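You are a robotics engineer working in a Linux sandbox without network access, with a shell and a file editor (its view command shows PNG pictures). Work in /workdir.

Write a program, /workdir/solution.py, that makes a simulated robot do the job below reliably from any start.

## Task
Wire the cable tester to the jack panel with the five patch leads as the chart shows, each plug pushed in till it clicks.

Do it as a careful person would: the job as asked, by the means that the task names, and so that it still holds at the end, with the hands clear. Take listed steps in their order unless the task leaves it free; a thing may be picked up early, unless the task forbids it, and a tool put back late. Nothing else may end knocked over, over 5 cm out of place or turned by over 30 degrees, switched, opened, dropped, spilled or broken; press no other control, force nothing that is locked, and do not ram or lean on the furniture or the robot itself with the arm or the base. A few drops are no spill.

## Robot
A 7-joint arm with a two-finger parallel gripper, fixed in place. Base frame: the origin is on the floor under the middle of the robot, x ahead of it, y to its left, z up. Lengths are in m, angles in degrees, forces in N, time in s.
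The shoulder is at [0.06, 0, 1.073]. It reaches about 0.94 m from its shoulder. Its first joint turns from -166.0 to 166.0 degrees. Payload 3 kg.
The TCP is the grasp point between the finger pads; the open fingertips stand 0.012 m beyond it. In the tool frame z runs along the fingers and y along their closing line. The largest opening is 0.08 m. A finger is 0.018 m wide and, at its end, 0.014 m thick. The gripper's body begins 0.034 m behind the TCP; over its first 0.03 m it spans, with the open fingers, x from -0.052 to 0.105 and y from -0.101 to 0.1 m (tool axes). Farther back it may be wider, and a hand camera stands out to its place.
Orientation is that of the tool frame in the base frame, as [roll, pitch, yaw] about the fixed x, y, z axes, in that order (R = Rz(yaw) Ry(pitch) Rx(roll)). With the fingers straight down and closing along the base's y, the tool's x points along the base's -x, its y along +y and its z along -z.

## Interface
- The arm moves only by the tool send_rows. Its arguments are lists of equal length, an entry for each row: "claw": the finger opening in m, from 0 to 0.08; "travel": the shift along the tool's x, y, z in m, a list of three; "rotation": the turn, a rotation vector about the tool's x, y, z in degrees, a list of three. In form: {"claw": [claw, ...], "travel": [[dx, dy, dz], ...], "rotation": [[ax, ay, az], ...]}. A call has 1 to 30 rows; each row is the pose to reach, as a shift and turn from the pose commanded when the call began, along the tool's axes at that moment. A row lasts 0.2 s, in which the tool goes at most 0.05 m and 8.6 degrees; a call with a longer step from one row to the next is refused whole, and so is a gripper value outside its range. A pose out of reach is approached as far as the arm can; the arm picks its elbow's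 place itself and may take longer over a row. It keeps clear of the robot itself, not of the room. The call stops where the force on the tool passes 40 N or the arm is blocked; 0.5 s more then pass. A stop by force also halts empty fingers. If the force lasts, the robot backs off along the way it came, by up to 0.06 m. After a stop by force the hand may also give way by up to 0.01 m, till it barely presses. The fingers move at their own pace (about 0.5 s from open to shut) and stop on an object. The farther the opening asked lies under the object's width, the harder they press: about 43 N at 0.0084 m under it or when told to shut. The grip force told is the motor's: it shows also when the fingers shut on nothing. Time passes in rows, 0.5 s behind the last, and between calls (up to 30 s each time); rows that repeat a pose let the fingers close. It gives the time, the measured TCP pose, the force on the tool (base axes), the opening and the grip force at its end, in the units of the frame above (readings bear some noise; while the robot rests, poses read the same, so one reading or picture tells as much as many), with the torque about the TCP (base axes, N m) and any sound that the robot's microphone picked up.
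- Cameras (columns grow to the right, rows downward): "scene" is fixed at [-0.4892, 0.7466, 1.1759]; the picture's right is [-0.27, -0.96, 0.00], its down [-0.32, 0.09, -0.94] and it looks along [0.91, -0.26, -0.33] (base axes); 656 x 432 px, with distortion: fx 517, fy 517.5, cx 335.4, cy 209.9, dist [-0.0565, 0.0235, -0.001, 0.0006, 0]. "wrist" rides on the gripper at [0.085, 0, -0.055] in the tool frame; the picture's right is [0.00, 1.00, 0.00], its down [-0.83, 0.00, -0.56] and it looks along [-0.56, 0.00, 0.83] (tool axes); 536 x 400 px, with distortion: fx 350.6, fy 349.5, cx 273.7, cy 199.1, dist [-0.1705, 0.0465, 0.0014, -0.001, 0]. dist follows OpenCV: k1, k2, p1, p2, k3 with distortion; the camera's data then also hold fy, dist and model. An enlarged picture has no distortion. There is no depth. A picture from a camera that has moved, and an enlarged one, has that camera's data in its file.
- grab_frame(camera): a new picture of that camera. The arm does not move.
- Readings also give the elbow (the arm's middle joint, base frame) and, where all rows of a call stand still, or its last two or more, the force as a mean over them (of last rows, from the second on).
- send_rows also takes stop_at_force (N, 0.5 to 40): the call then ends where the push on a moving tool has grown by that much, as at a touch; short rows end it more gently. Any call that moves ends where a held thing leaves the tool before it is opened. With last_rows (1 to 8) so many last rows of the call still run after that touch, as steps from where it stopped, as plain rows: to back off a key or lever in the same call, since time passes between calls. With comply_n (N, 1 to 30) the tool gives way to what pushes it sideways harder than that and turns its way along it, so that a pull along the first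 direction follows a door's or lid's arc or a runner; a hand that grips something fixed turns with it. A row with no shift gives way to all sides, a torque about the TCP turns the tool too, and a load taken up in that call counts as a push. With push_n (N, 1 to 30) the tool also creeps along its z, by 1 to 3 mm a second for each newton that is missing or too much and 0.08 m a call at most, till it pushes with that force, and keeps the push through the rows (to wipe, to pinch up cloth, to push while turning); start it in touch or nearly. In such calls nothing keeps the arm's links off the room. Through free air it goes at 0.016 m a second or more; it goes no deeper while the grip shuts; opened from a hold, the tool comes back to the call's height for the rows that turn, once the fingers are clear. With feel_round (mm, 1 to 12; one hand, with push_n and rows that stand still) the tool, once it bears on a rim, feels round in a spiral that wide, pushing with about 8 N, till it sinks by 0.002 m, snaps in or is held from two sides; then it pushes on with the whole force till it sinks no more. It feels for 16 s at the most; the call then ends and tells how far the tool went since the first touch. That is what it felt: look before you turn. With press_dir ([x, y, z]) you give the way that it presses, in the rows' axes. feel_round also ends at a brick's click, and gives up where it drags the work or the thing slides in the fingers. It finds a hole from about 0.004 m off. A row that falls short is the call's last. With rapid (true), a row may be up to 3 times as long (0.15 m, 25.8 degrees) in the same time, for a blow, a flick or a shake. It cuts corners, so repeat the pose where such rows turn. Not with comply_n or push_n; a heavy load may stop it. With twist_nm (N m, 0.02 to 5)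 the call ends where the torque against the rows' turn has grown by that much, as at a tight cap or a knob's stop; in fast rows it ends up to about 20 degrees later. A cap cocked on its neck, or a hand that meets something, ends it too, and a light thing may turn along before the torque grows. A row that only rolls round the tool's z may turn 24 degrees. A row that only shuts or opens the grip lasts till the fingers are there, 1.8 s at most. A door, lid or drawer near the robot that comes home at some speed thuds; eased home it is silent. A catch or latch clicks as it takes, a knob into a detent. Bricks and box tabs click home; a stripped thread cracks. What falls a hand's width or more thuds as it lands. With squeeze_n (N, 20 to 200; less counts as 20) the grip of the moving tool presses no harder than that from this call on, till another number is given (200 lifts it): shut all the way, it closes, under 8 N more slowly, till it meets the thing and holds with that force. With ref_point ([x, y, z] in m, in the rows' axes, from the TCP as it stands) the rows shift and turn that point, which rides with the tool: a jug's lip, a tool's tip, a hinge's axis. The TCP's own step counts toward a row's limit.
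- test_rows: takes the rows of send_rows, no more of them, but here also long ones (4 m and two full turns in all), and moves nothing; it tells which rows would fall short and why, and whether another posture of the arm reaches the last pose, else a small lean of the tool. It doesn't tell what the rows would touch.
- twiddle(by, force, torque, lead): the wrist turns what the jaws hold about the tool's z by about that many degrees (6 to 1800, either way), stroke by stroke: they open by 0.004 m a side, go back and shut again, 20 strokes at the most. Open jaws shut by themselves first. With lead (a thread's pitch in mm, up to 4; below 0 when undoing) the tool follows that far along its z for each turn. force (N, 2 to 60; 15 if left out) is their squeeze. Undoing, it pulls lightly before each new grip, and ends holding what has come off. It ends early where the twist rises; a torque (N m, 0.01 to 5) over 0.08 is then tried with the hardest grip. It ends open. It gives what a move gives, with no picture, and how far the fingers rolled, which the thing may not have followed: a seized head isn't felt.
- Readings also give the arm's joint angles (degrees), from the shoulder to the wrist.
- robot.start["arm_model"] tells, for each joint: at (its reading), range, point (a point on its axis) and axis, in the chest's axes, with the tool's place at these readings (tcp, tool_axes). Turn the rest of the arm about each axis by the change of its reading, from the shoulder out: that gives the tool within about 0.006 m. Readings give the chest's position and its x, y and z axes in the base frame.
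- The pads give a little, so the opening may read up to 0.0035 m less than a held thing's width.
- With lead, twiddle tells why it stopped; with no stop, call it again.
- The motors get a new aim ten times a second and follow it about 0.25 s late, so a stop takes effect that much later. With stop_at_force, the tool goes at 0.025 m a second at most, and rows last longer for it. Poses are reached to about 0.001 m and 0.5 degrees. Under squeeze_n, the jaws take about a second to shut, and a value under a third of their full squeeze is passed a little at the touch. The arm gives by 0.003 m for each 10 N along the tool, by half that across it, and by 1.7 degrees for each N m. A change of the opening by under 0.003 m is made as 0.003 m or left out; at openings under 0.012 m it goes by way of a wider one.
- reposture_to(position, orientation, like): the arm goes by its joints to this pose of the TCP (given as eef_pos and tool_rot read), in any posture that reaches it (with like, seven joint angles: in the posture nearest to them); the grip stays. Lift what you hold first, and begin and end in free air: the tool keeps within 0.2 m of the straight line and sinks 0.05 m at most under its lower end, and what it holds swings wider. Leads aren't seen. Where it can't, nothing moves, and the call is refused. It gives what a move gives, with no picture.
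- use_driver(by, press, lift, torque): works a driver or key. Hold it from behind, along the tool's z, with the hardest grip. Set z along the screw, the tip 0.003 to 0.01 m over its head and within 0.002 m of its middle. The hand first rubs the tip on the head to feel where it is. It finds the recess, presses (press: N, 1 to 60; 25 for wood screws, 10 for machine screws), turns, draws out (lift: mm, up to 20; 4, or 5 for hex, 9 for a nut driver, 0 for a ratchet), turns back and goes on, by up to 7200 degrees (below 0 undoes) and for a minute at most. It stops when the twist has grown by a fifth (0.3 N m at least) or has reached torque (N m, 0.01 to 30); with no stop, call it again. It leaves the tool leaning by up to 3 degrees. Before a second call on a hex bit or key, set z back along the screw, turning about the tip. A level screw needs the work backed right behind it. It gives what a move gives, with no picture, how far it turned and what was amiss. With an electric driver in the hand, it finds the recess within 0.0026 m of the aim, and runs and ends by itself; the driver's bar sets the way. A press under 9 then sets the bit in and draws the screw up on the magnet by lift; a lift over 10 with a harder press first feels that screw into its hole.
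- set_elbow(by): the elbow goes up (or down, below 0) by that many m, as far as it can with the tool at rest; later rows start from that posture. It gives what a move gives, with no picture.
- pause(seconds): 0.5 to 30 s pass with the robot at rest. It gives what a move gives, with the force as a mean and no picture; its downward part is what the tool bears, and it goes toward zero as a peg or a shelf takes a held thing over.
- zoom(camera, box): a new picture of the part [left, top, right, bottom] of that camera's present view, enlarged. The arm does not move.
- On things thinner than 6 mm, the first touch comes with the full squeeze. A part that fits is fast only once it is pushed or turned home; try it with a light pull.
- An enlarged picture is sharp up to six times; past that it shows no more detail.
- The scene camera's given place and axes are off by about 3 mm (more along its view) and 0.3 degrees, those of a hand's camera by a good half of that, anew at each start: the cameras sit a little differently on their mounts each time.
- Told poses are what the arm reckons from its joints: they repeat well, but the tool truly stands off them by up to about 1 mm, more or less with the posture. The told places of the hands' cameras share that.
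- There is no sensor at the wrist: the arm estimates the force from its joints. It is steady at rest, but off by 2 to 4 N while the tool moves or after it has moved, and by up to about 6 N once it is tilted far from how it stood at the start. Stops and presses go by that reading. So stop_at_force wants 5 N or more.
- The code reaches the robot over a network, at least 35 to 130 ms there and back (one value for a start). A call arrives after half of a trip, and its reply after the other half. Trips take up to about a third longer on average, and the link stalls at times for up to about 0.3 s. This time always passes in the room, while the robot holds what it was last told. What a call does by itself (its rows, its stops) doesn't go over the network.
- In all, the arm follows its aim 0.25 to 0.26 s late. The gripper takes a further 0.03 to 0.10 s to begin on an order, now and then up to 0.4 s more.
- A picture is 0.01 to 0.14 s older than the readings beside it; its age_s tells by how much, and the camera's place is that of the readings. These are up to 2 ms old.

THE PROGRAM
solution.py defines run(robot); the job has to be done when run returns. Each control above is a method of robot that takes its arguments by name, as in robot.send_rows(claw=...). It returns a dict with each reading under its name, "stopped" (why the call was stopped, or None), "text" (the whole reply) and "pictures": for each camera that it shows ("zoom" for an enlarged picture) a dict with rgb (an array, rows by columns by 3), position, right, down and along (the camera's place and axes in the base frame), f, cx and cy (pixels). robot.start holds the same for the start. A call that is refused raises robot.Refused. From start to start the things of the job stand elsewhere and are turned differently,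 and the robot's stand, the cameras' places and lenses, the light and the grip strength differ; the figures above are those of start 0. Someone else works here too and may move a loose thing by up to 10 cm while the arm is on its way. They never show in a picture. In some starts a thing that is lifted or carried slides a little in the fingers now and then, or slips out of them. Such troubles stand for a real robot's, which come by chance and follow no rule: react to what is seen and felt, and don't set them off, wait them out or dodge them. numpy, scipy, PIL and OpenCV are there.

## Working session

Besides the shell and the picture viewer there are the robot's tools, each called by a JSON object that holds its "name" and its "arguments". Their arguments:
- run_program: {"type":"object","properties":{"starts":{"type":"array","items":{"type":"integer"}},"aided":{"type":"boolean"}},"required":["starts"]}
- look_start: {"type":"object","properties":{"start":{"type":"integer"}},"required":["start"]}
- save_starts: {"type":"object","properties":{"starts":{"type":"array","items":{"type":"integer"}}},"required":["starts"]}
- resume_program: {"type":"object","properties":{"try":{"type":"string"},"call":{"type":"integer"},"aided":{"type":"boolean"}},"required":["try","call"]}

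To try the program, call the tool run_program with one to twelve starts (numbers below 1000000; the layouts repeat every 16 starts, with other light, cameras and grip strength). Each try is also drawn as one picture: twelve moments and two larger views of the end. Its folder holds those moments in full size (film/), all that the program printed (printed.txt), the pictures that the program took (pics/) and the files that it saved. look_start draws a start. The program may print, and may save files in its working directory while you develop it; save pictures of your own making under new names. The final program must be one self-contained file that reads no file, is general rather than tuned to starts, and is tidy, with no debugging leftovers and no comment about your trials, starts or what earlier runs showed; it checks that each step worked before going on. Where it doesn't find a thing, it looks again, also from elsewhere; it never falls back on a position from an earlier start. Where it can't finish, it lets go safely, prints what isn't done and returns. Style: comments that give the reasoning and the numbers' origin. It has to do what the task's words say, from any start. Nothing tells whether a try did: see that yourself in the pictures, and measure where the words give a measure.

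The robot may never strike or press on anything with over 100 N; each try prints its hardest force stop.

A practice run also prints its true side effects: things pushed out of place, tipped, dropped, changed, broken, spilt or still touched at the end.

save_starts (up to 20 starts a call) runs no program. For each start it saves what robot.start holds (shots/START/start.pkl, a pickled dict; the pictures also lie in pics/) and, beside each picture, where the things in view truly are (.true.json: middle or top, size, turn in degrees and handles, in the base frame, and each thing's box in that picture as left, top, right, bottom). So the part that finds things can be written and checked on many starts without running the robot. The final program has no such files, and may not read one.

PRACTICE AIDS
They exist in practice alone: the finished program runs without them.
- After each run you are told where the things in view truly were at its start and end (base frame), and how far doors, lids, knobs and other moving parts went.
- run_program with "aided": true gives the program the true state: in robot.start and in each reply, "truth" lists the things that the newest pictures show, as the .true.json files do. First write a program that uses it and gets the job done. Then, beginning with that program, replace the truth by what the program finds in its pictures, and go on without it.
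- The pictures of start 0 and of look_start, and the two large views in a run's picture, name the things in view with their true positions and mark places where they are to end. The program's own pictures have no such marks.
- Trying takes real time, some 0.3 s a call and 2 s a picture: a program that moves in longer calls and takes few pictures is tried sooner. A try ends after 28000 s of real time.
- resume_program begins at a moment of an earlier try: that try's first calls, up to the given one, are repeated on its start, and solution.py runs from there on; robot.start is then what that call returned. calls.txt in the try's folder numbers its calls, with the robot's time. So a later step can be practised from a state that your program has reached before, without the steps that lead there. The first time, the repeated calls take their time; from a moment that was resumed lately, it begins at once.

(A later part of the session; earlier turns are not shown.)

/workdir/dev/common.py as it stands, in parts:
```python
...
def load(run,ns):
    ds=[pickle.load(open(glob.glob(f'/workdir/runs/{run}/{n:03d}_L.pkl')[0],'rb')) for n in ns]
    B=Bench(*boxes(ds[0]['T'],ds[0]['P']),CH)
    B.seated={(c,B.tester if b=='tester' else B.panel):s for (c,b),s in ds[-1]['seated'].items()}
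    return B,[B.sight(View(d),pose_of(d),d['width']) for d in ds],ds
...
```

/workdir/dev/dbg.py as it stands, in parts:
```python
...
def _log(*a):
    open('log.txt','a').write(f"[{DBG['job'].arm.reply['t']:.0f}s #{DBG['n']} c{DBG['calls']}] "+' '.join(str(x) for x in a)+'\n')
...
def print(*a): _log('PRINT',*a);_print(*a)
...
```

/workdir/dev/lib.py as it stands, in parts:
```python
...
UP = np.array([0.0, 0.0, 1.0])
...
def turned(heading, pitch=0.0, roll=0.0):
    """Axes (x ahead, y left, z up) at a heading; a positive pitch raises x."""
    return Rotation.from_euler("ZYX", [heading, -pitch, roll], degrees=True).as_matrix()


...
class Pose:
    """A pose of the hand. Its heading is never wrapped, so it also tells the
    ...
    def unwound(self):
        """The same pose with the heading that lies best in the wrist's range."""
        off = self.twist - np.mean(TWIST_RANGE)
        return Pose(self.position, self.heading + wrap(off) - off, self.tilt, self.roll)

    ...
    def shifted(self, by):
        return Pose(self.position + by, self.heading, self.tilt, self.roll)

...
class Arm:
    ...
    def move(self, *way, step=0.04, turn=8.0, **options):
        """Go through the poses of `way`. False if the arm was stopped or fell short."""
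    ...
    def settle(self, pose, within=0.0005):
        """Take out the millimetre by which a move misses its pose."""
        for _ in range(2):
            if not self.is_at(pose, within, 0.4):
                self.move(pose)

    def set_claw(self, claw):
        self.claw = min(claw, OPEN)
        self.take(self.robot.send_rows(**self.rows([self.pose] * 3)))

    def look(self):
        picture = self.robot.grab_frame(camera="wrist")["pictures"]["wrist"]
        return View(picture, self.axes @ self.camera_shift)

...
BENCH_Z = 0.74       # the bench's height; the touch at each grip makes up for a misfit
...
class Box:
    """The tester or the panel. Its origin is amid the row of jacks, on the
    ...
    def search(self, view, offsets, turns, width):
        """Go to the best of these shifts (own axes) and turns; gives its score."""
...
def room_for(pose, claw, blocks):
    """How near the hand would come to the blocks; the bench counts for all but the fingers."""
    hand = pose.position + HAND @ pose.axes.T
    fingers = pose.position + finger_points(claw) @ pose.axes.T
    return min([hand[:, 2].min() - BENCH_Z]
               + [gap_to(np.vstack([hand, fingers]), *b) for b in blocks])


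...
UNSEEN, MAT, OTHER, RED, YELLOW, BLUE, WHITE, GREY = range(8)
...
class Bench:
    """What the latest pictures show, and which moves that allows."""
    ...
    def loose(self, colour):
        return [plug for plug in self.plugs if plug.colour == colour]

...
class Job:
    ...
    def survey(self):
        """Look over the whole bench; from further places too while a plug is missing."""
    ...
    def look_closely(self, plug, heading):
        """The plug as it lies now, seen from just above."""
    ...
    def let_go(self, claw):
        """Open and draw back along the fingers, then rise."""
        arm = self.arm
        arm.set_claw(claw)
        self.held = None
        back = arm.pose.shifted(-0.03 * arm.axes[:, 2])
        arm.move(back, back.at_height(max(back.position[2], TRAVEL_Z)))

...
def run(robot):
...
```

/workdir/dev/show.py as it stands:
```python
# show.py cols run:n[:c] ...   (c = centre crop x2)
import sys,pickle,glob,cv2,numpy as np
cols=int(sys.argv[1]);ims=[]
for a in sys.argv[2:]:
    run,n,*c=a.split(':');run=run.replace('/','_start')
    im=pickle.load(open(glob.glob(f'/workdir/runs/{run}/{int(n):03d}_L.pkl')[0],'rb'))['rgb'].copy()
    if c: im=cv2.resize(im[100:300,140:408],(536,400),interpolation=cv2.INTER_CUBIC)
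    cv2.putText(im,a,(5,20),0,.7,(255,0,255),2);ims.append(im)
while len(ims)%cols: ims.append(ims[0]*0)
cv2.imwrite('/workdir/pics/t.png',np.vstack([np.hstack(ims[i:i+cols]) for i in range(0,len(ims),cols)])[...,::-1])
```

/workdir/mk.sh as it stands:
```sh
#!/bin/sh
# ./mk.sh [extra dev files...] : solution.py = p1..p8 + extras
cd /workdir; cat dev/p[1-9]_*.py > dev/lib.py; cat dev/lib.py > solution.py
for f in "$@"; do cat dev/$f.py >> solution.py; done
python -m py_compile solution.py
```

View /workdir/pics/all0.png

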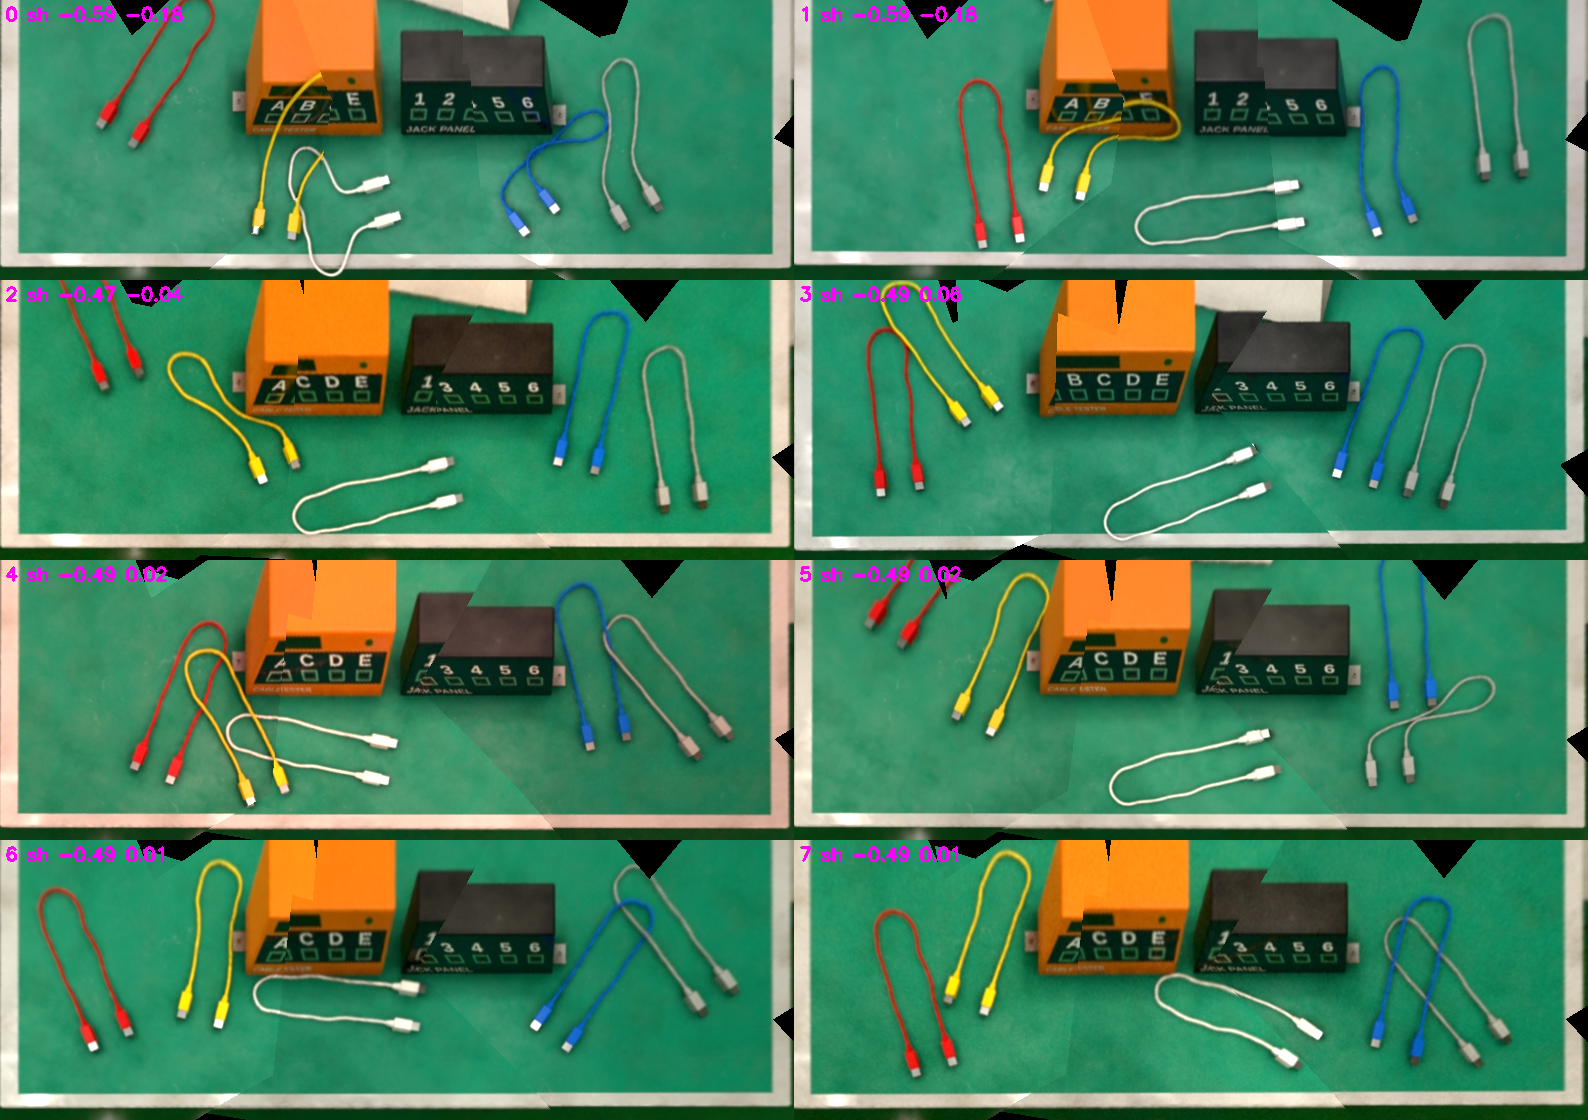

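View /workdir/pics/all1.png

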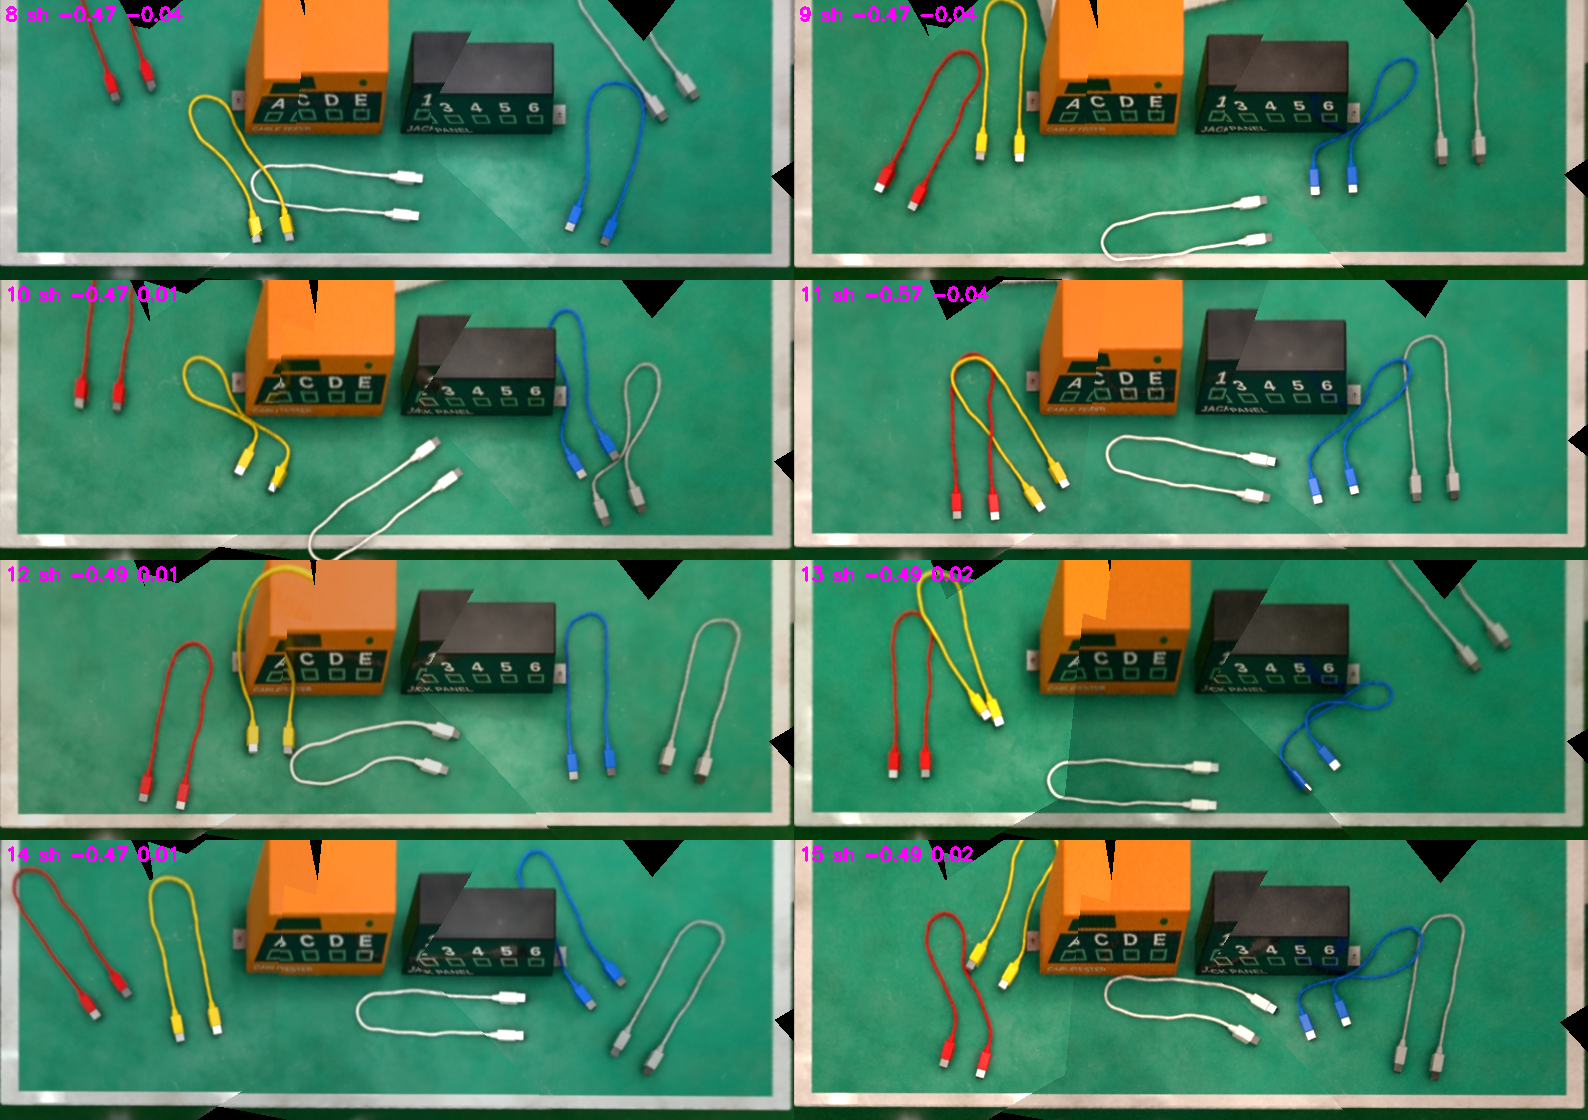

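```bash
cd /workdir && cat > dev/t_roll.py <<'E'
import re,glob,numpy as np
for r in sorted(glob.glob('runs/02[012]*')):
    L=open(r+'/log.txt').read().split('\n')
    for i,l in enumerate(L):
        m=re.search(r'#(\d+) c\d+\]  close (\w+) sc (\S+).*err \[(.*?)\] (\S+) size.*tilt (\d+) \[(\S+), (\S+)\]',l)
        if not m: continue
        t=np.radians(int(m[6]));h=(float(m[8])-float(m[7]))*1000;h2=(h-51*abs(np.cos(t)))/np.sin(t)
        nxt=' '.join(L[i+1:i+4]);w=re.search(r' w (0\.\d+)',nxt);w=w[1] if w and 'take' in L[i+1] and 'missed' not in nxt else ('miss' if 'missed' in nxt else '-')
        if h2>15.4 or (w not in('-','miss') and float(w)<.013) : print(r[5:],m[1],m[2],'sc',m[3],'t',m[6],m[7],m[8],'h %.1f'%h2,w,'zerr',m[4].split()[-1])
E
python dev/t_roll.py | awk '{printf "%s; ", $0; if (NR%2==0) print ""}' | sed 's/_start/\//g'; python - <<'E'
import pickle
d=pickle.load(open('/workdir/runs/022_start12/057_L.pkl','rb'));print([t for t in d['truth'] if 'yellow' in t['name']])
E
```

```text
021/0 15 white sc 0.86 t 74 0.737 0.766 h 15.5 0.0138 zerr -4.5; 021/0 41 yellow sc 0.85 t 90 0.74 0.758 h 18.0 0.0124 zerr -2.5; 
021/0 47 yellow sc 0.8 t 91 0.74 0.759 h 18.1 0.0135 zerr -2.5; 021/0 52 yellow sc 0.91 t 90 0.74 0.758 h 18.0 0.0135 zerr -2.5; 
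021/1 69 yellow sc 0.87 t 90 0.74 0.756 h 16.0 0.0137 zerr -1.5; 021/6 59 blue sc 0.91 t 84 0.739 0.757 h 12.7 0.0053 zerr -1.5; 
021/7 54 blue sc 0.87 t 86 0.739 0.757 h 14.5 0.003 zerr -1.5; 022/0 14 yellow sc 0.79 t 90 0.74 0.759 h 19.0 miss zerr -2.5; 
022/0 18 yellow sc 0.79 t 90 0.74 0.759 h 19.0 miss zerr -2.5; 022/0 22 yellow sc 0.78 t 90 0.74 0.759 h 19.0 miss zerr -2.5; 
022/0 50 yellow sc 0.91 t 85 0.739 0.759 h 15.6 0.0122 zerr -2.5; 022/0 54 yellow sc 0.8 t 99 0.738 0.765 h 19.3 miss zerr -4.5; 
022/0 58 yellow sc 0.8 t 99 0.738 0.765 h 19.3 miss zerr -4.5; 022/0 62 yellow sc 0.8 t 99 0.738 0.765 h 19.3 miss zerr -4.5; 
022/0 66 yellow sc 0.79 t 99 0.738 0.765 h 19.3 miss zerr -4.5; 022/0 70 yellow sc 0.79 t 100 0.738 0.765 h 18.4 miss zerr -5.5; 
022/0 74 yellow sc 0.78 t 85 0.739 0.762 h 18.6 miss zerr -4.5; 022/0 78 yellow sc 0.8 t 100 0.738 0.765 h 18.4 miss zerr -4.5; 
022/0 82 yellow sc 0.78 t 87 0.739 0.762 h 20.4 miss zerr -3.5; 022/0 86 yellow sc 0.79 t 100 0.738 0.765 h 18.4 miss zerr -4.5; 
022/0 90 yellow sc 0.78 t 87 0.739 0.762 h 20.4 miss zerr -3.5; 022/0 94 yellow sc 0.8 t 100 0.738 0.765 h 18.4 0.0138 zerr -4.5; 
022/0 110 yellow sc 0.81 t 86 0.739 0.762 h 19.5 0.0124 zerr -3.5; 022/0 114 yellow sc 0.93 t 95 0.739 0.758 h 14.6 0.0122 zerr -2.5; 
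022/0 118 yellow sc 0.89 t 93 0.74 0.759 h 16.4 0.0124 zerr -2.5; 022/0 126 yellow sc 0.9 t 86 0.739 0.758 h 15.5 0.0135 zerr -1.5; 
022/11 37 red sc 0.92 t 90 0.74 0.753 h 13.0 0.0029 zerr 0.5; 022/11 54 yellow sc 0.9 t 87 0.739 0.759 h 17.4 0.0122 zerr -2.5; 
022/11 58 yellow sc 0.92 t 86 0.739 0.757 h 14.5 0.0122 zerr -1.5; 022/11 67 yellow sc 0.86 t 90 0.74 0.756 h 16.0 0.0137 zerr -1.5; 
022/11 81 blue sc 0.93 t 83 0.738 0.759 h 14.9 0.0122 zerr -2.5; 022/11 85 blue sc 0.93 t 89 0.74 0.757 h 16.1 0.0122 zerr -1.5; 
022/12 14 yellow sc 0.76 t 94 0.739 0.762 h 19.5 miss zerr -4.5; 022/12 27 white sc 0.66 t 78 0.737 0.767 h 19.8 0.0139 zerr -5.5; 
022/12 44 yellow sc 0.78 t 90 0.74 0.759 h 19.0 0.0121 zerr -3.5; 022/12 57 yellow sc 0.76 t 90 0.74 0.759 h 19.0 miss zerr -3.5; 
022/12 61 yellow sc 0.78 t 90 0.74 0.759 h 19.0 miss zerr -3.5; 022/12 65 yellow sc 0.77 t 90 0.74 0.759 h 19.0 miss zerr -3.5; 
022/12 69 yellow sc 0.76 t 90 0.74 0.759 h 19.0 miss zerr -3.5; 022/12 77 yellow sc 0.81 t 70 0.737 0.77 h 16.6 miss zerr -6.5; 
022/12 81 yellow sc 0.8 t 69 0.737 0.771 h 16.8 miss zerr -7.5; 022/12 85 yellow sc 0.79 t 69 0.737 0.771 h 16.8 miss zerr -7.5; 
022/12 89 yellow sc 0.79 t 69 0.737 0.772 h 17.9 - zerr -7.5; 022/12 97 yellow sc 0.91 t 90 0.74 0.757 h 17.0 0.0124 zerr -1.5; 
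022/12 109 yellow sc 0.9 t 83 0.738 0.759 h 14.9 0.0121 zerr -2.5; 022/12 113 yellow sc 0.94 t 83 0.738 0.759 h 14.9 0.0121 zerr -2.5; 
022/12 117 yellow sc 0.93 t 85 0.739 0.759 h 15.6 0.0124 zerr -2.5; 022/12 135 yellow sc 0.93 t 100 0.738 0.761 h 14.4 0.0121 zerr -3.5; 
022/12 139 yellow sc 0.93 t 100 0.738 0.761 h 14.4 0.0121 zerr -3.5; 022/12 155 yellow sc 0.78 t 90 0.74 0.759 h 19.0 0.0124 zerr -2.5; 
022/13 38 blue sc 0.92 t 79 0.737 0.762 h 15.6 0.0137 zerr -3.5; 022/5 62 red sc 0.9 t 90 0.74 0.753 h 13.0 0.003 zerr 0.5; 
022/6 61 blue sc 0.9 t 83 0.738 0.758 h 13.9 0.0056 zerr -1.5; [{'name': 'yellow patch lead', 'centre': [0.434, 0.073, 0.735], 'corners': [[0.366, 0.087, 0.732], [0.468, -0.016, 0.735], [0.51, -0.01, 0.75], [0.524, 0.174, 0.785]], 'top_z': 0.785}, {'name': 'yellow patch plug', 'centre': [0.532, -0.003, 0.75], 'size': [0.014, 0.013, 0.051], 'yaw': 107.0, 'tilt': 90, 'foot_top_z': [0.74, 0.759]}, {'name': 'yellow patch plug', 'centre': [0.541, 0.191, 0.785], 'size': [0.014, 0.013, 0.051], 'yaw': 135.0, 'tilt': 89, 'foot_top_z': [0.778, 0.792]}]
```

```bash
cd /workdir && cat > dev/showc.py <<'E'
# showc.py cols run:n ...  (centre crop x4)
import sys,pickle,glob,cv2,numpy as np
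cols=int(sys.argv[1]);ims=[]
for a in sys.argv[2:]:
    run,n,*c=a.split(':');run=run.replace('/','_start')
    im=pickle.load(open(glob.glob(f'/workdir/runs/{run}/{int(n):03d}_L.pkl')[0],'rb'))['rgb'].copy()
    im=cv2.resize(im[140:260,214:334],(360,360),interpolation=cv2.INTER_CUBIC)
    cv2.putText(im,a,(5,20),0,.6,(255,0,255),2);ims.append(im)
while len(ims)%cols: ims.append(ims[0]*0)
cv2.imwrite('/workdir/pics/t.png',np.vstack([np.hstack(ims[i:i+cols]) for i in range(0,len(ims),cols)])[...,::-1])
E
python dev/showc.py 4 022/12:44 022/12:57 022/12:97 022/12:113 022/12:155 022/12:159 022/11:54 022/11:58 022/11:81 022/11:85 022/0:110 022/0:114
```

```text
(no output)
```

View /workdir/pics/t.png

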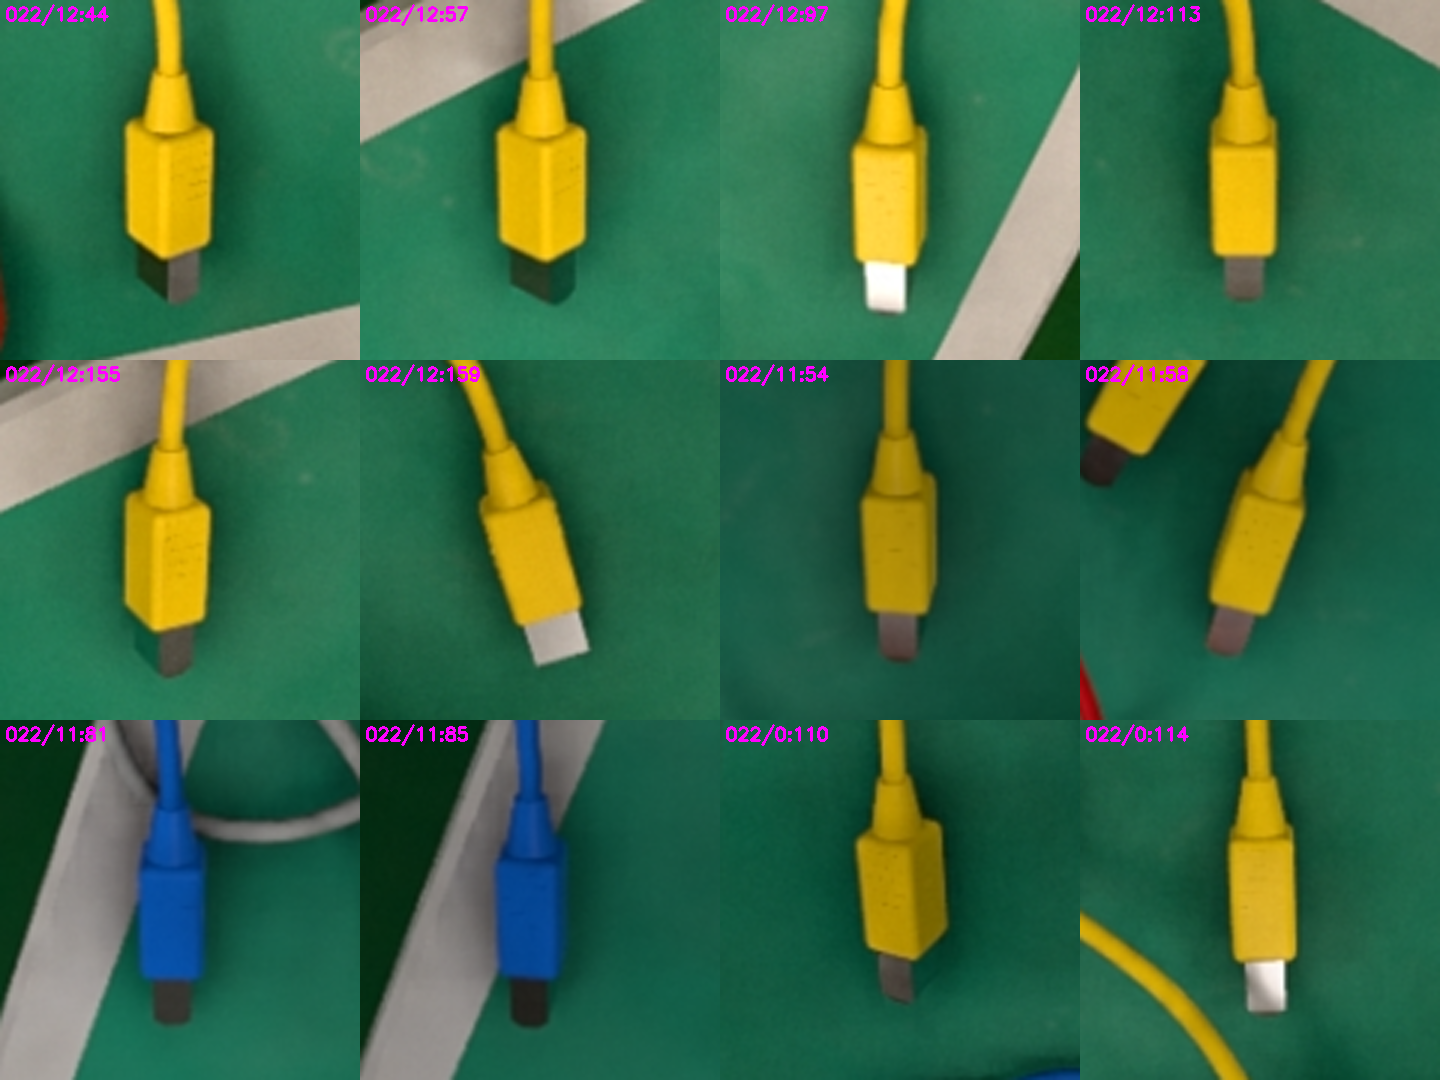

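```bash
cd /workdir
for c in white yellow red blue grey; do python dev/brief.py 022/1 $c | cut -c1-330; done; echo; python dev/brief.py 022/6 blue; echo; python dev/brief.py 022/13 yellow | head -5; python dev/brief.py 022/13 blue | head; echo;  python dev/brief.py 022/15 blue | head -4; python dev/brief.py 022/9 blue; cat dev/res.py dev/t_open.py
```

```text
c230  w[-80,-260]h-79 w[-137,-271]h-77 > #50 t90 top13 0,25,0,tw-69 w13.4 LT1/0.25 ih[,2.6,1.,-0.3],t90,y0 pT20.4
c258  wT w[-103,238]h60 > #55 t80 top19 0,25,0,tw17 w13.7 ih[-0.6,1.1,-3.2],t107,y0 pF17.1 ih[-2.2,1.2,-2.6],t107,y0 pF24.7 ih[-4.5,0.9,-4.2],t113,y1 pF21.6 ih[-7.2,0.4,-2.9],t109,y1 pF24. ih[-7.,0.1,-5.5],t126,y0 pF25.5 ! did not click into panel. sd
c310  wT w[-85,-259]h-51 > #64 t90 top13 0,25,15,tw-28 w13.4 ih[2.8,1.2,0.6],t90,y1 pT21.1
c26  y[-76,37]h167 y[-62,92]h167 > #14 t90 top13 180,-25,0,tw-42 w13.7 sd
c48  y[-130,74]h-133 y[-76,248]h161 > #18 t90 top14 0,25,0,tw123 w13.4 LP1/0.22 ih[-1.3,0.8,-0.3],t91,y0 pT25.5
c77  yP y[-72,-4]h88 > #23 t90 top13 180,-25,60,tw-51 w13.7 sd
c100  yP y[-78,26]h111 > #27 t86 top16 180,-25,30,tw-61 w13.7 sd
c123  yP y[-101,50]h124 > #31 t86 top16 180,-25,0,tw-83 w13.7 sd
c146  yP y[-121,24]h116 > #35 t89 top13 0,25,-30,tw62 w13.7 ih[-7.7,0.8,0.9],t89,y0 pT31.5
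c48  r[-138,135]h-171 r[-147,190]h-171 > #18 t90 top14 0,25,0,tw123 w13.4 LP1/0.22 ih[-1.3,0.8,-0.3],t91,y0 pT25.5
c462  r[-138,134]h-169 r[-148,190]h-171 > #92 t90 top13 0,25,0,tw156 w13.7 LP-1/0.28 ih[-0.2,0.7,1.2],t92,y1 pT23.7
c494  rP r[-120,-548]h-60 > #97 t90 top13 0,25,0,tw-23 w13.7 ih[-1.8,0.3,0.3],t90,y0 pT24.6
c333  b[-112,-450]h-159 b[-131,-397]h-159 > #69 t90 top13 0,25,30,tw-98 w13.7 LT-1/0.28 ih[0.9,0.9,0.5],t110,y1 pF13.2 ih[-0.3,0.3,0.7],t108,y1 pF16.1 ih[-2.2,0.4,0.4],t112,y1 pF16.4 ih[-2.5,1.2,0.5],t99,y1 pF19.7 ih[-3.7,0.4,-0.4],t112,y1 pF17. ! did not click into tester. sd
c389  b[-131,-215]h-45 b[-100,77]h38 > #78 t80 top19 0,25,60,cord,tw66 !fingers did not get down be
c409  b[-102,79]h41 b[-130,-214]h-45 > #82 t80 top19 0,25,0,tw10 w13.7 LP-1/0.28 ih[-0.3,1.,1.6],t84,y1 pT23.8
c439  bP b[-125,-586]h-53 > #87 t90 top13 0,25,0,tw-10 w13.7 ih[-0.4,0.9,-0.,],t90,y0 pT23.8
c170  g[-40,-619]h-174 g[-45,-563]h-174 > #40 t90 top13 0,25,30,tw-106 w13.7 LP-1/0.31 ih[0.3,1.1,1.1],t89,y0 pT23.
c202  gP g[-112,-511]h-62 > #45 t90 top13 0,25,0,tw-30 w13.4 ih[,1.7,0.6,-1.,],t90,y1 pT22.1

c214  b[-69,-353]h118 b[-112,-380]h116 > #44 t90 top13 0,25,0,tw163 w13.7 LT-1/0.25 ih[-1.1,0.1,-0.1],t90,y0 pT24.4
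c243  bT b[-111,-268]h-56 > #49 t83 top18 ! cannot be gripped where it
c255  bT b[-111,-268]h-56 > #53 t83 top18 ! cannot be gripped where it
c269  bT b[-111,-268]h-56 > #57 t83 top18 ! cannot be gripped where it
c283  bT b[-111,-268]h-56 > #61 t83 top18 0,25,0,cord,tw-22 w5.6 sd
c307  bT b[-139,-294]h-66 > UNPLUG HEARD  LT1 0.28 ih[0.3,0.3,2.,],t91,y0 pT22.9
c341  bT > UNPLUG HEARD  LT1 0.28 ih[0.3,0.4,0.1],t91,y0 pT24.
c375  bT > UNPLUG HEARD  LT-1 0.31 ih[-0.4,0.4,0.9],t90,y-1 pT23.8
c397  bT b[-113,-327]h-64 > #85 t90 top13 0,25,0,tw-22 w13.7 ih[-0.5,-0.1,0.2],t90,y0 pT24.8

c267  y[-26,192]h-148 y[-28,170]h-161 > #55 t90 top13 0,0,70,tw-100 !0.1013878551524664 is not a
c412  y[-26,193]h-150 > #95 t90 top13 0,0,70,tw-100 !0.1013878551524664 is not a
c425  y[-26,170]h-158 y[-26,191]h-148 > ! is not where it was.
c445  y[-26,193]h-150 > #107 t90 top13 0,0,70,tw-100 !0.1013878551524664 is not a
c458  y[-26,171]h-157 y[-27,191]h-148 > #111 t90 top13 0,0,70,tw-102 !0.1013878551524664 is not a
c78  b[-92,-329]h-139 b[-129,-286]h-139 > #20 t90 top13 0,25,30,tw-69 w13.7 LP1/0.25 ih[,2.7,-0.9,0.4],t92,y0 pT23.1
c108  bP b[-53,-106]h133 > #25 t56 top37 180,-25,30,tw-4 !fingers missed . HEARD 
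c140  bP > UNPLUG HEARD  LT-1 0.28 ih[2.1,0.9,2.2],t95,y0 pF20.4 ih[,2.1,-0.4,2.1],t93,y0 pT23.5 short 
c172  bT b[-144,-168]h-135 > #38 t79 top22 0,25,0,tw-106 w13.7 ih[,1.5,-0.6,3.9],t78,y180 pF15.7 ih[,1.5,-0.1,4.,],t81,y180 pF15.3 ih[,1.4,-0.2,4.5],t89,y180 pT23.

c300  b[-56,-349]h-159 b[-77,-297]h-159 > #60 t90 top13 180,-25,0,tw60 w13.6 sd
c324  b[-140,-377]h-156 b[-76,-293]h-176 > #64 t90 top13 0,25,15,tw-93 !fingers did not get down be
c345  b[-141,-377]h-156 b[-76,-293]h-176 > #68 t90 top13 0,25,15,tw-95 !fingers did not get down be
c366  b[-140,-378]h-156 b[-75,-293]h-176 > #72 t90 top13 0,25,15,tw-94 !fingers did not get down be
c292  b[-71,-310]h-176 b[-68,-366]h-174 > #58 t90 top13 180,-25,0,tw35 w13.7 sd !arm was stopped: stopped in
c316  b[-69,-364]h-174 b[-83,-326]h-165 > #62 t90 top13 180,-25,0,tw44 w13.5 sd
c342  b[-93,-318]h-180 b[-129,-404]h-172 > #66 t90 top13 0,25,30,tw-96 w13.7 LP-1/0.25 ih[,0.1,1.1,-0.5],t98,y0 pT24.8
c374  bP b[-136,-537]h-38 > #71 t90 top13 0,25,0,tw20 w13.7 ih[,1.7,-0.1,0.6],t94,y0 pT24.1 short 

# ---- resume helper: rebuild the bench from a saved picture
def resume_job(robot,run,n):
    import glob
    d=pickle.load(open(glob.glob(f'/workdir/runs/{run}/{n:03d}_L.pkl')[0],'rb'))
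    j=Job(robot);T=Box('tester',5,.101,.1,.062);T.origin,T.heading=d['T'];P=Box('panel',6,.113,.05,.049);P.origin,P.heading=d['P']
    j.bench=Bench(T,P,{WHITE:(2,0),YELLOW:(0,1),RED:(1,4),BLUE:(3,5),GREY:(4,2)})
    j.bench.seated={(c,T if b=='tester' else P):s for (c,b),s in d['seated'].items()}
    return j
exec(open('/workdir/dev/common.py').read())
from multiprocessing import Pool
def one(L):
    B=first(L);B.take_in(B.sights)
    o=sorted(B.openings(),key=lambda c:c[0]);best={}
    for c,p,l in o: best.setdefault(p.colour,f"{NAMES[p.colour][0]}{l.box.name[0]}{int(l.side)} {l.chord} c{c:.1f}{'' if B.wiring_pinch(p) else ' SH'}")
    empty=[NAMES[c][0]+b.name[0] for c in NAMES for b in B.boxes if B.shown_in(c,b,B.sights)]
    return f"{L} across {[NAMES[c] for c in NAMES if B.across_jacks(c)]} falsein {empty} | "+'; '.join(best.values())
print('\n'.join(Pool(8).map(one,range(16))))
```

```bash
cd /workdir && grep -h "in hand" runs/02[012]*/log.txt | sed 's/.*tilt \([0-9]*\).*/\1/' | sort -n | uniq -c | awk '{printf "%s:%s ",$2,$1}'; echo; grep "in hand" runs/022_start1/log.txt | cut -c1-70 | sed -n '3,6p;11,14p'; grep "in hand" runs/022_start13/log.txt | cut -c1-70 | sed -n '6,8p'; grep "in hand" runs/022_start12/log.txt | grep "tilt 58" | cut -c1-70
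```

```text
58:2 74:1 78:2 81:2 83:2 84:6 85:3 86:3 87:3 88:10 89:13 90:153 91:12 92:11 93:8 94:9 95:5 96:1 97:6 98:2 99:1 100:1 102:1 107:2 108:1 109:2 110:1 112:2 113:1 126:1 
[391s #41 c191]   in hand [0.3 1.1 1.1] tilt 89 yaw 0 w 0.0137
[452s #46 c219]   in hand [ 1.7  0.6 -1. ] tilt 90 yaw 1 w 0.0134
[518s #51 c248]   in hand [ 2.6  1.  -0.3] tilt 90 yaw 0 w 0.0134
[573s #56 c273]   in hand [-0.6  1.1 -3.2] tilt 107 yaw 0 w 0.0132
[708s #65 c323]   in hand [2.8 1.2 0.6] tilt 90 yaw 1 w 0.0134
[784s #70 c356]   in hand [0.9 0.9 0.5] tilt 110 yaw 1 w 0.0134
[802s #71 c361]   in hand [-0.3  0.3  0.7] tilt 108 yaw 1 w 0.0134
[814s #72 c366]   in hand [-2.2  0.4  0.4] tilt 112 yaw 1 w 0.0134
[434s #39 c188]   in hand [ 1.5 -0.6  3.9] tilt 78 yaw 180 w 0.0137
[447s #40 c194]   in hand [ 1.5 -0.1  4. ] tilt 81 yaw 180 w 0.0137
[460s #41 c200]   in hand [ 1.4 -0.2  4.5] tilt 89 yaw 180 w 0.0137
[1539s #130 c714]   in hand [-2.6 -0.3 10.1] tilt 58 yaw -180 w 0.0146
[1551s #131 c718]   in hand [-2.8  0.  10. ] tilt 58 yaw -180 w 0.0146
```

```bash
cd /workdir && python dev/show.py 3 022/1:46 022/1:51 022/1:56 022/1:65 022/1:70 022/13:39
```

```text
(no output)
```

View /workdir/pics/t.png

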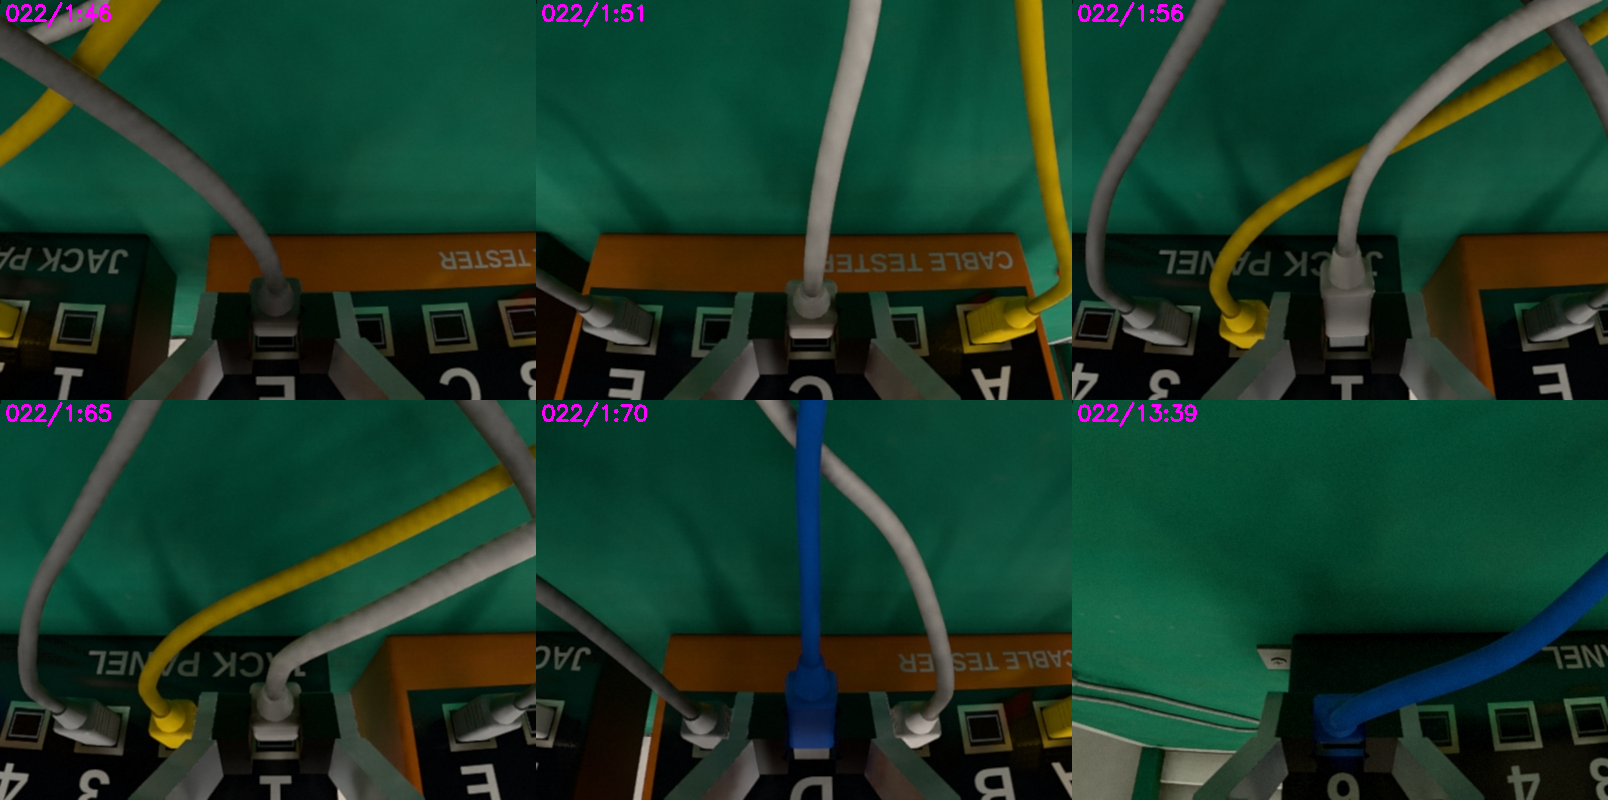

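```bash
cd /workdir && python - <<'E'
import pickle
d=pickle.load(open('runs/022_start12/056_L.pkl','rb'));print(d['T'],d['P'],d['seated'])
open('dev/e21.py','w').write(f'''
def mkjob(robot):
    j=Job(robot);T=Box('tester',5,.101,.1,.062);T.origin,T.heading=np.array({d['T'][0].tolist()}),{d['T'][1]};P=Box('panel',6,.113,.05,.049);P.origin,P.heading=np.array({d['P'][0].tolist()}),{d['P'][1]}
    j.bench=Bench(T,P,{{WHITE:(2,0),YELLOW:(0,1),RED:(1,4),BLUE:(3,5),GREY:(4,2)}})
    j.bench.seated={{(c,T if b=='tester' else P):s for (c,b),s in { {k:float(v) for k,v in d['seated'].items()} }.items()}}
    return j
'''+'''
def run(robot):
    j=mkjob(robot);arm,B=j.arm,j.bench
    j.survey();plug=B.loose(YELLOW)[0]
    for roll,lean in ((20,0),(-20,0),(20,0),(-20,0),(20,25),(-20,25),(0,25),(20,0),(-20,0),(25,0),(-25,0),(15,25),(-15,25)):
        try: plug=j.look_closely(plug,plug.heading)
        except Trouble:
            j.survey();plug=j.look_closely(B.loose(YELLOW)[0],plug.heading)
        claw=.028;r=np.radians(abs(roll));t=np.radians(lean)
        low=(.0125*np.cos(t)+.009*np.sin(t))*np.cos(r)+(claw/2+.0145)*np.sin(r)
        mid=plug.middle*(1,1,0)+(BENCH_Z+.009)*UP
        d=max((low-.009)/np.cos(r),.008)
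        pose=Pose(mid+turned(plug.heading,0,roll)@(-.005,0,d),plug.heading,lean,roll).unwound()
        arm.claw=claw;arm.move(pose.shifted(.08*UP),pose.shifted(.02*UP));arm.settle(pose.shifted(.02*UP),.001)
        arm.move(pose.shifted(-.005*UP*(roll!=0)),step=.0025,stop_at_force=6)
        _log(' down',roll,lean,'dz',round((arm.pose.position[2]-pose.position[2])*1000,1),arm.force,'room',round(room_for(arm.pose,claw,B.blocks)*1000))
        arm.set_claw(.019);w1=arm.width
        if roll: arm.move(arm.pose.shifted(-.0015*UP))
        arm.set_claw(0.0)
        _log('  closed',w1,arm.width,'dz',round((arm.pose.position[2]-pose.position[2])*1000,1),arm.force)
        arm.look();arm.move(arm.pose.shifted(.004*UP))
        j.let_go(.032)
''')
E
./mk.sh dbg e21; sed -n '284,292p' runs/022_start12/calls.txt | cut -c1-100
```

```text
(array([0.41574515, 0.33296987, 0.78379198]), np.float64(44.72650893576291)) (array([0.58776575, 0.16022119, 0.78395669]), np.float64(44.67478708312983)) {(6, 'tester'): np.float64(1.0), (6, 'panel'): np.float64(-1.0), (5, 'tester'): np.float64(-1.0), (5, 'panel'): np.float64(1.0), (4, 'panel'): -1}
284 629.4 s grab_frame
285 632.2 s send_rows
286 632.2 s grab_frame
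287 634.8 s send_rows
288 636.7 s reposture_to
289 636.7 s grab_frame
290 651.9 s send_rows
291 653.8 s reposture_to
292 654.8 s send_rows
```

{"name": "resume_program", "arguments": {"try": "022_start12", "call": 290, "aided": true}}

```text
start 12: the program ran to its end; ended at 895 s after 180 calls; force stops 0; side effects: none; picture: runs/024_start12/film.png
truly, at the start (base frame, m): red patch lead middle [0.264, 0.462, 0.743]; red patch plug middle [0.171, 0.367, 0.746], turned 124.0 degrees; red patch plug middle [0.14, 0.413, 0.746], turned 123.0 degrees; yellow patch lead middle [0.37, 0.395, 0.811]; yellow patch plug middle [0.341, 0.312, 0.747], turned 133.0 degrees; yellow patch plug middle [0.303, 0.353, 0.748], turned 133.0 degrees; white patch lead middle [0.396, 0.23, 0.743]; white patch plug middle [0.512, 0.156, 0.746], turned -154.0 degrees; white patch plug middle [0.462, 0.131, 0.746], turned -154.0 degrees; blue patch lead middle [0.724, 0.062, 0.743]; blue patch plug middle [0.657, -0.051, 0.746], turned 141.0 degrees; blue patch plug middle [0.614, -0.015, 0.746], turned 141.0 degrees; grey patch lead middle [0.848, -0.069, 0.743]; grey patch plug middle [0.748, -0.158, 0.746], turned 120.0 degrees; grey patch plug middle [0.721, -0.109, 0.746], turned 120.0 degrees
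truly, at the end (base frame, m): red patch lead middle [0.269, 0.464, 0.743]; red patch plug middle [0.171, 0.367, 0.746], turned 124.0 degrees; red patch plug middle [0.15, 0.42, 0.746], turned 128.0 degrees; yellow patch lead middle [0.426, 0.085, 0.737]; yellow patch plug middle [0.52, 0.02, 0.75], turned 116.0 degrees; yellow patch plug middle [0.541, 0.19, 0.785], turned 135.0 degrees; white patch lead middle [0.396, 0.184, 0.765]; white patch plug middle [0.407, 0.324, 0.785], turned -43.0 degrees; white patch plug middle [0.516, 0.216, 0.785], turned 135.0 degrees; blue patch lead middle [0.462, 0.124, 0.767]; blue patch plug middle [0.432, 0.299, 0.785], turned -45.0 degrees; blue patch plug middle [0.643, 0.089, 0.785], turned -46.0 degrees; grey patch lead middle [0.848, -0.069, 0.743]; grey patch plug middle [0.748, -0.158, 0.746], turned 120.0 degrees; grey patch plug middle [0.721, -0.109, 0.746], turned 120.0 degrees
```

```bash
cd /workdir && sed 's/ size \[[^]]*\]//; s/moved \[[^]]*\]//' runs/024_start12/log.txt | cut -c1-140; python dev/showc.py 5 $(grep close runs/024_start12/log.txt | grep -v closed | sed 's/.*#\([0-9]*\) .*/024\/12:\1/' | head -10)
```

```text
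[662s #4 c9] survey 3 seated wT wP bT bP yP  | r[-149,196]h169 r[-127,249]h173 y[-153,-312]h-26 g[-93,-529]h165 g[-108,-582]h165
[678s #5 c13]  close yellow sc 0.76  err [ 1.   1.7 -3.5] -176 tilt 90 [0.74, 0.759]
[680s #5 c16] STOPPED send_rows ['stop_at_force'] stopped in row 10: the force on the tool changed by as much as was asked; the commanded po
[683s #5 c16]  down 20 0 dz -0.2 [-0.6  0.2  1.9] room 18
[686s #5 c19]   closed 0.0192 0.0136 dz -1.7 [-0.6  1.1  0.6]
[693s #7 c26]  close yellow sc 0.77  err [ 2.1  1.4 -3.5] -177 tilt 90 [0.74, 0.759]
[698s #7 c29]  down -20 0 dz -0.3 [-0.4  1.5  1. ] room 18
[702s #7 c32]   closed 0.0186 0.0121 dz -0.2 [ 0.6 -0.8  5.5]
[710s #9 c40]  close yellow sc 0.76  err [ 2.  -0.6 -3.5] 178 tilt 90 [0.74, 0.759]
[715s #9 c42]  down 20 0 dz -0.2 [ 0.9 -0.1  3.6] room 18
[719s #9 c45]   closed 0.0189 0.0136 dz -1.8 [1.3 1.4 0.7]
[727s #11 c53]  close yellow sc 0.76  err [ 2.2 -0.2 -3.5] -180 tilt 90 [0.74, 0.759]
[732s #11 c55]  down -20 0 dz -0.2 [-1.2  0.4  5.5] room 18
[736s #11 c58]   closed 0.0186 0.0121 dz -1.4 [1.2 0.5 2.3]
[744s #13 c66]  close yellow sc 0.78  err [ 2.2  1.2 -3.5] -178 tilt 90 [0.74, 0.759]
[749s #13 c68]  down 20 25 dz -0.1 [0.  2.1 1.3] room 9
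[753s #13 c71]   closed 0.0192 0.0136 dz -1.8 [0.6 1.9 0.8]
[760s #15 c78]  close yellow sc 0.78  err [ 2.6  1.2 -3.5] -176 tilt 90 [0.74, 0.759]
[767s #15 c80]  down -20 25 dz -0.2 [0.7 2.9 1.6] room 9
[771s #15 c83]   closed 0.0186 0.0121 dz -1.8 [1.8 3.1 0.4]
[781s #17 c91]  close yellow sc 0.78  err [ 2.   0.1 -3.5] 179 tilt 90 [0.74, 0.759]
[786s #17 c93]  down 0 25 dz -0.5 [1.4 2.1 0.6] room 20
[793s #17 c95]   closed 0.0192 0.018 dz -0.4 [1.3 1.9 0.6]
[801s #19 c103]  close yellow sc 0.76  err [ 2.2  1.4 -3.5] -176 tilt 90 [0.74, 0.759]
[808s #19 c107]  down 20 0 dz 0.0 [-0.9  0.7 -0.2] room 18
[811s #19 c110]   closed 0.0189 0.0133 dz -1.1 [ 0.6 -0.2  0.2]
[819s #21 c118]  close yellow sc 0.77  err [ 1.7 -0.  -3.5] -180 tilt 90 [0.74, 0.759]
[824s #21 c121]  down -20 0 dz 0.0 [1.9 1.5 3.2] room 18
[828s #21 c124]   closed 0.0195 0.0121 dz -1.6 [2.2 1.9 2.7]
[834s #23 c131]  close yellow sc 0.77  err [ 2.4  0.7 -3.5] -178 tilt 90 [0.74, 0.759]
[839s #23 c133]  down 25 0 dz -0.1 [0.2 2.  1.1] room 11
[843s #23 c136]   closed 0.0189 0.0136 dz 0.0 [0.6 1.6 5.3]
[849s #25 c143]  close yellow sc 0.77  err [ 1.9 -0.9 -3.5] 178 tilt 90 [0.74, 0.759]
[854s #25 c145]  down -25 0 dz -0.2 [1.2 0.8 1.6] room 10
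[857s #25 c148]   closed 0.0186 0.0118 dz -1.7 [2.8 0.5 1.8]
[864s #27 c155]  close yellow sc 0.77  err [ 2.2  1.4 -3.5] -176 tilt 90 [0.74, 0.759]
[871s #27 c159]  down 15 25 dz -0.3 [2.1 1.2 3.7] room 15
[874s #27 c162]   closed 0.0189 0.017 dz -1.3 [2.5 1.7 0.5]
[881s #29 c169]  close yellow sc 0.76  err [ 2.1  1.2 -3.5] -178 tilt 90 [0.74, 0.759]
[886s #29 c173]   short [ -0.   1. -23.] 0 [10,29,-5,155,2,-33,-27]
[886s #29 c173]  down -15 25 dz 18.4 [1.7 2.5 0.8] room 35
[890s #29 c176]   closed 0.0192 0.0 dz 17.3 [1.8 2.8 0.5]
```

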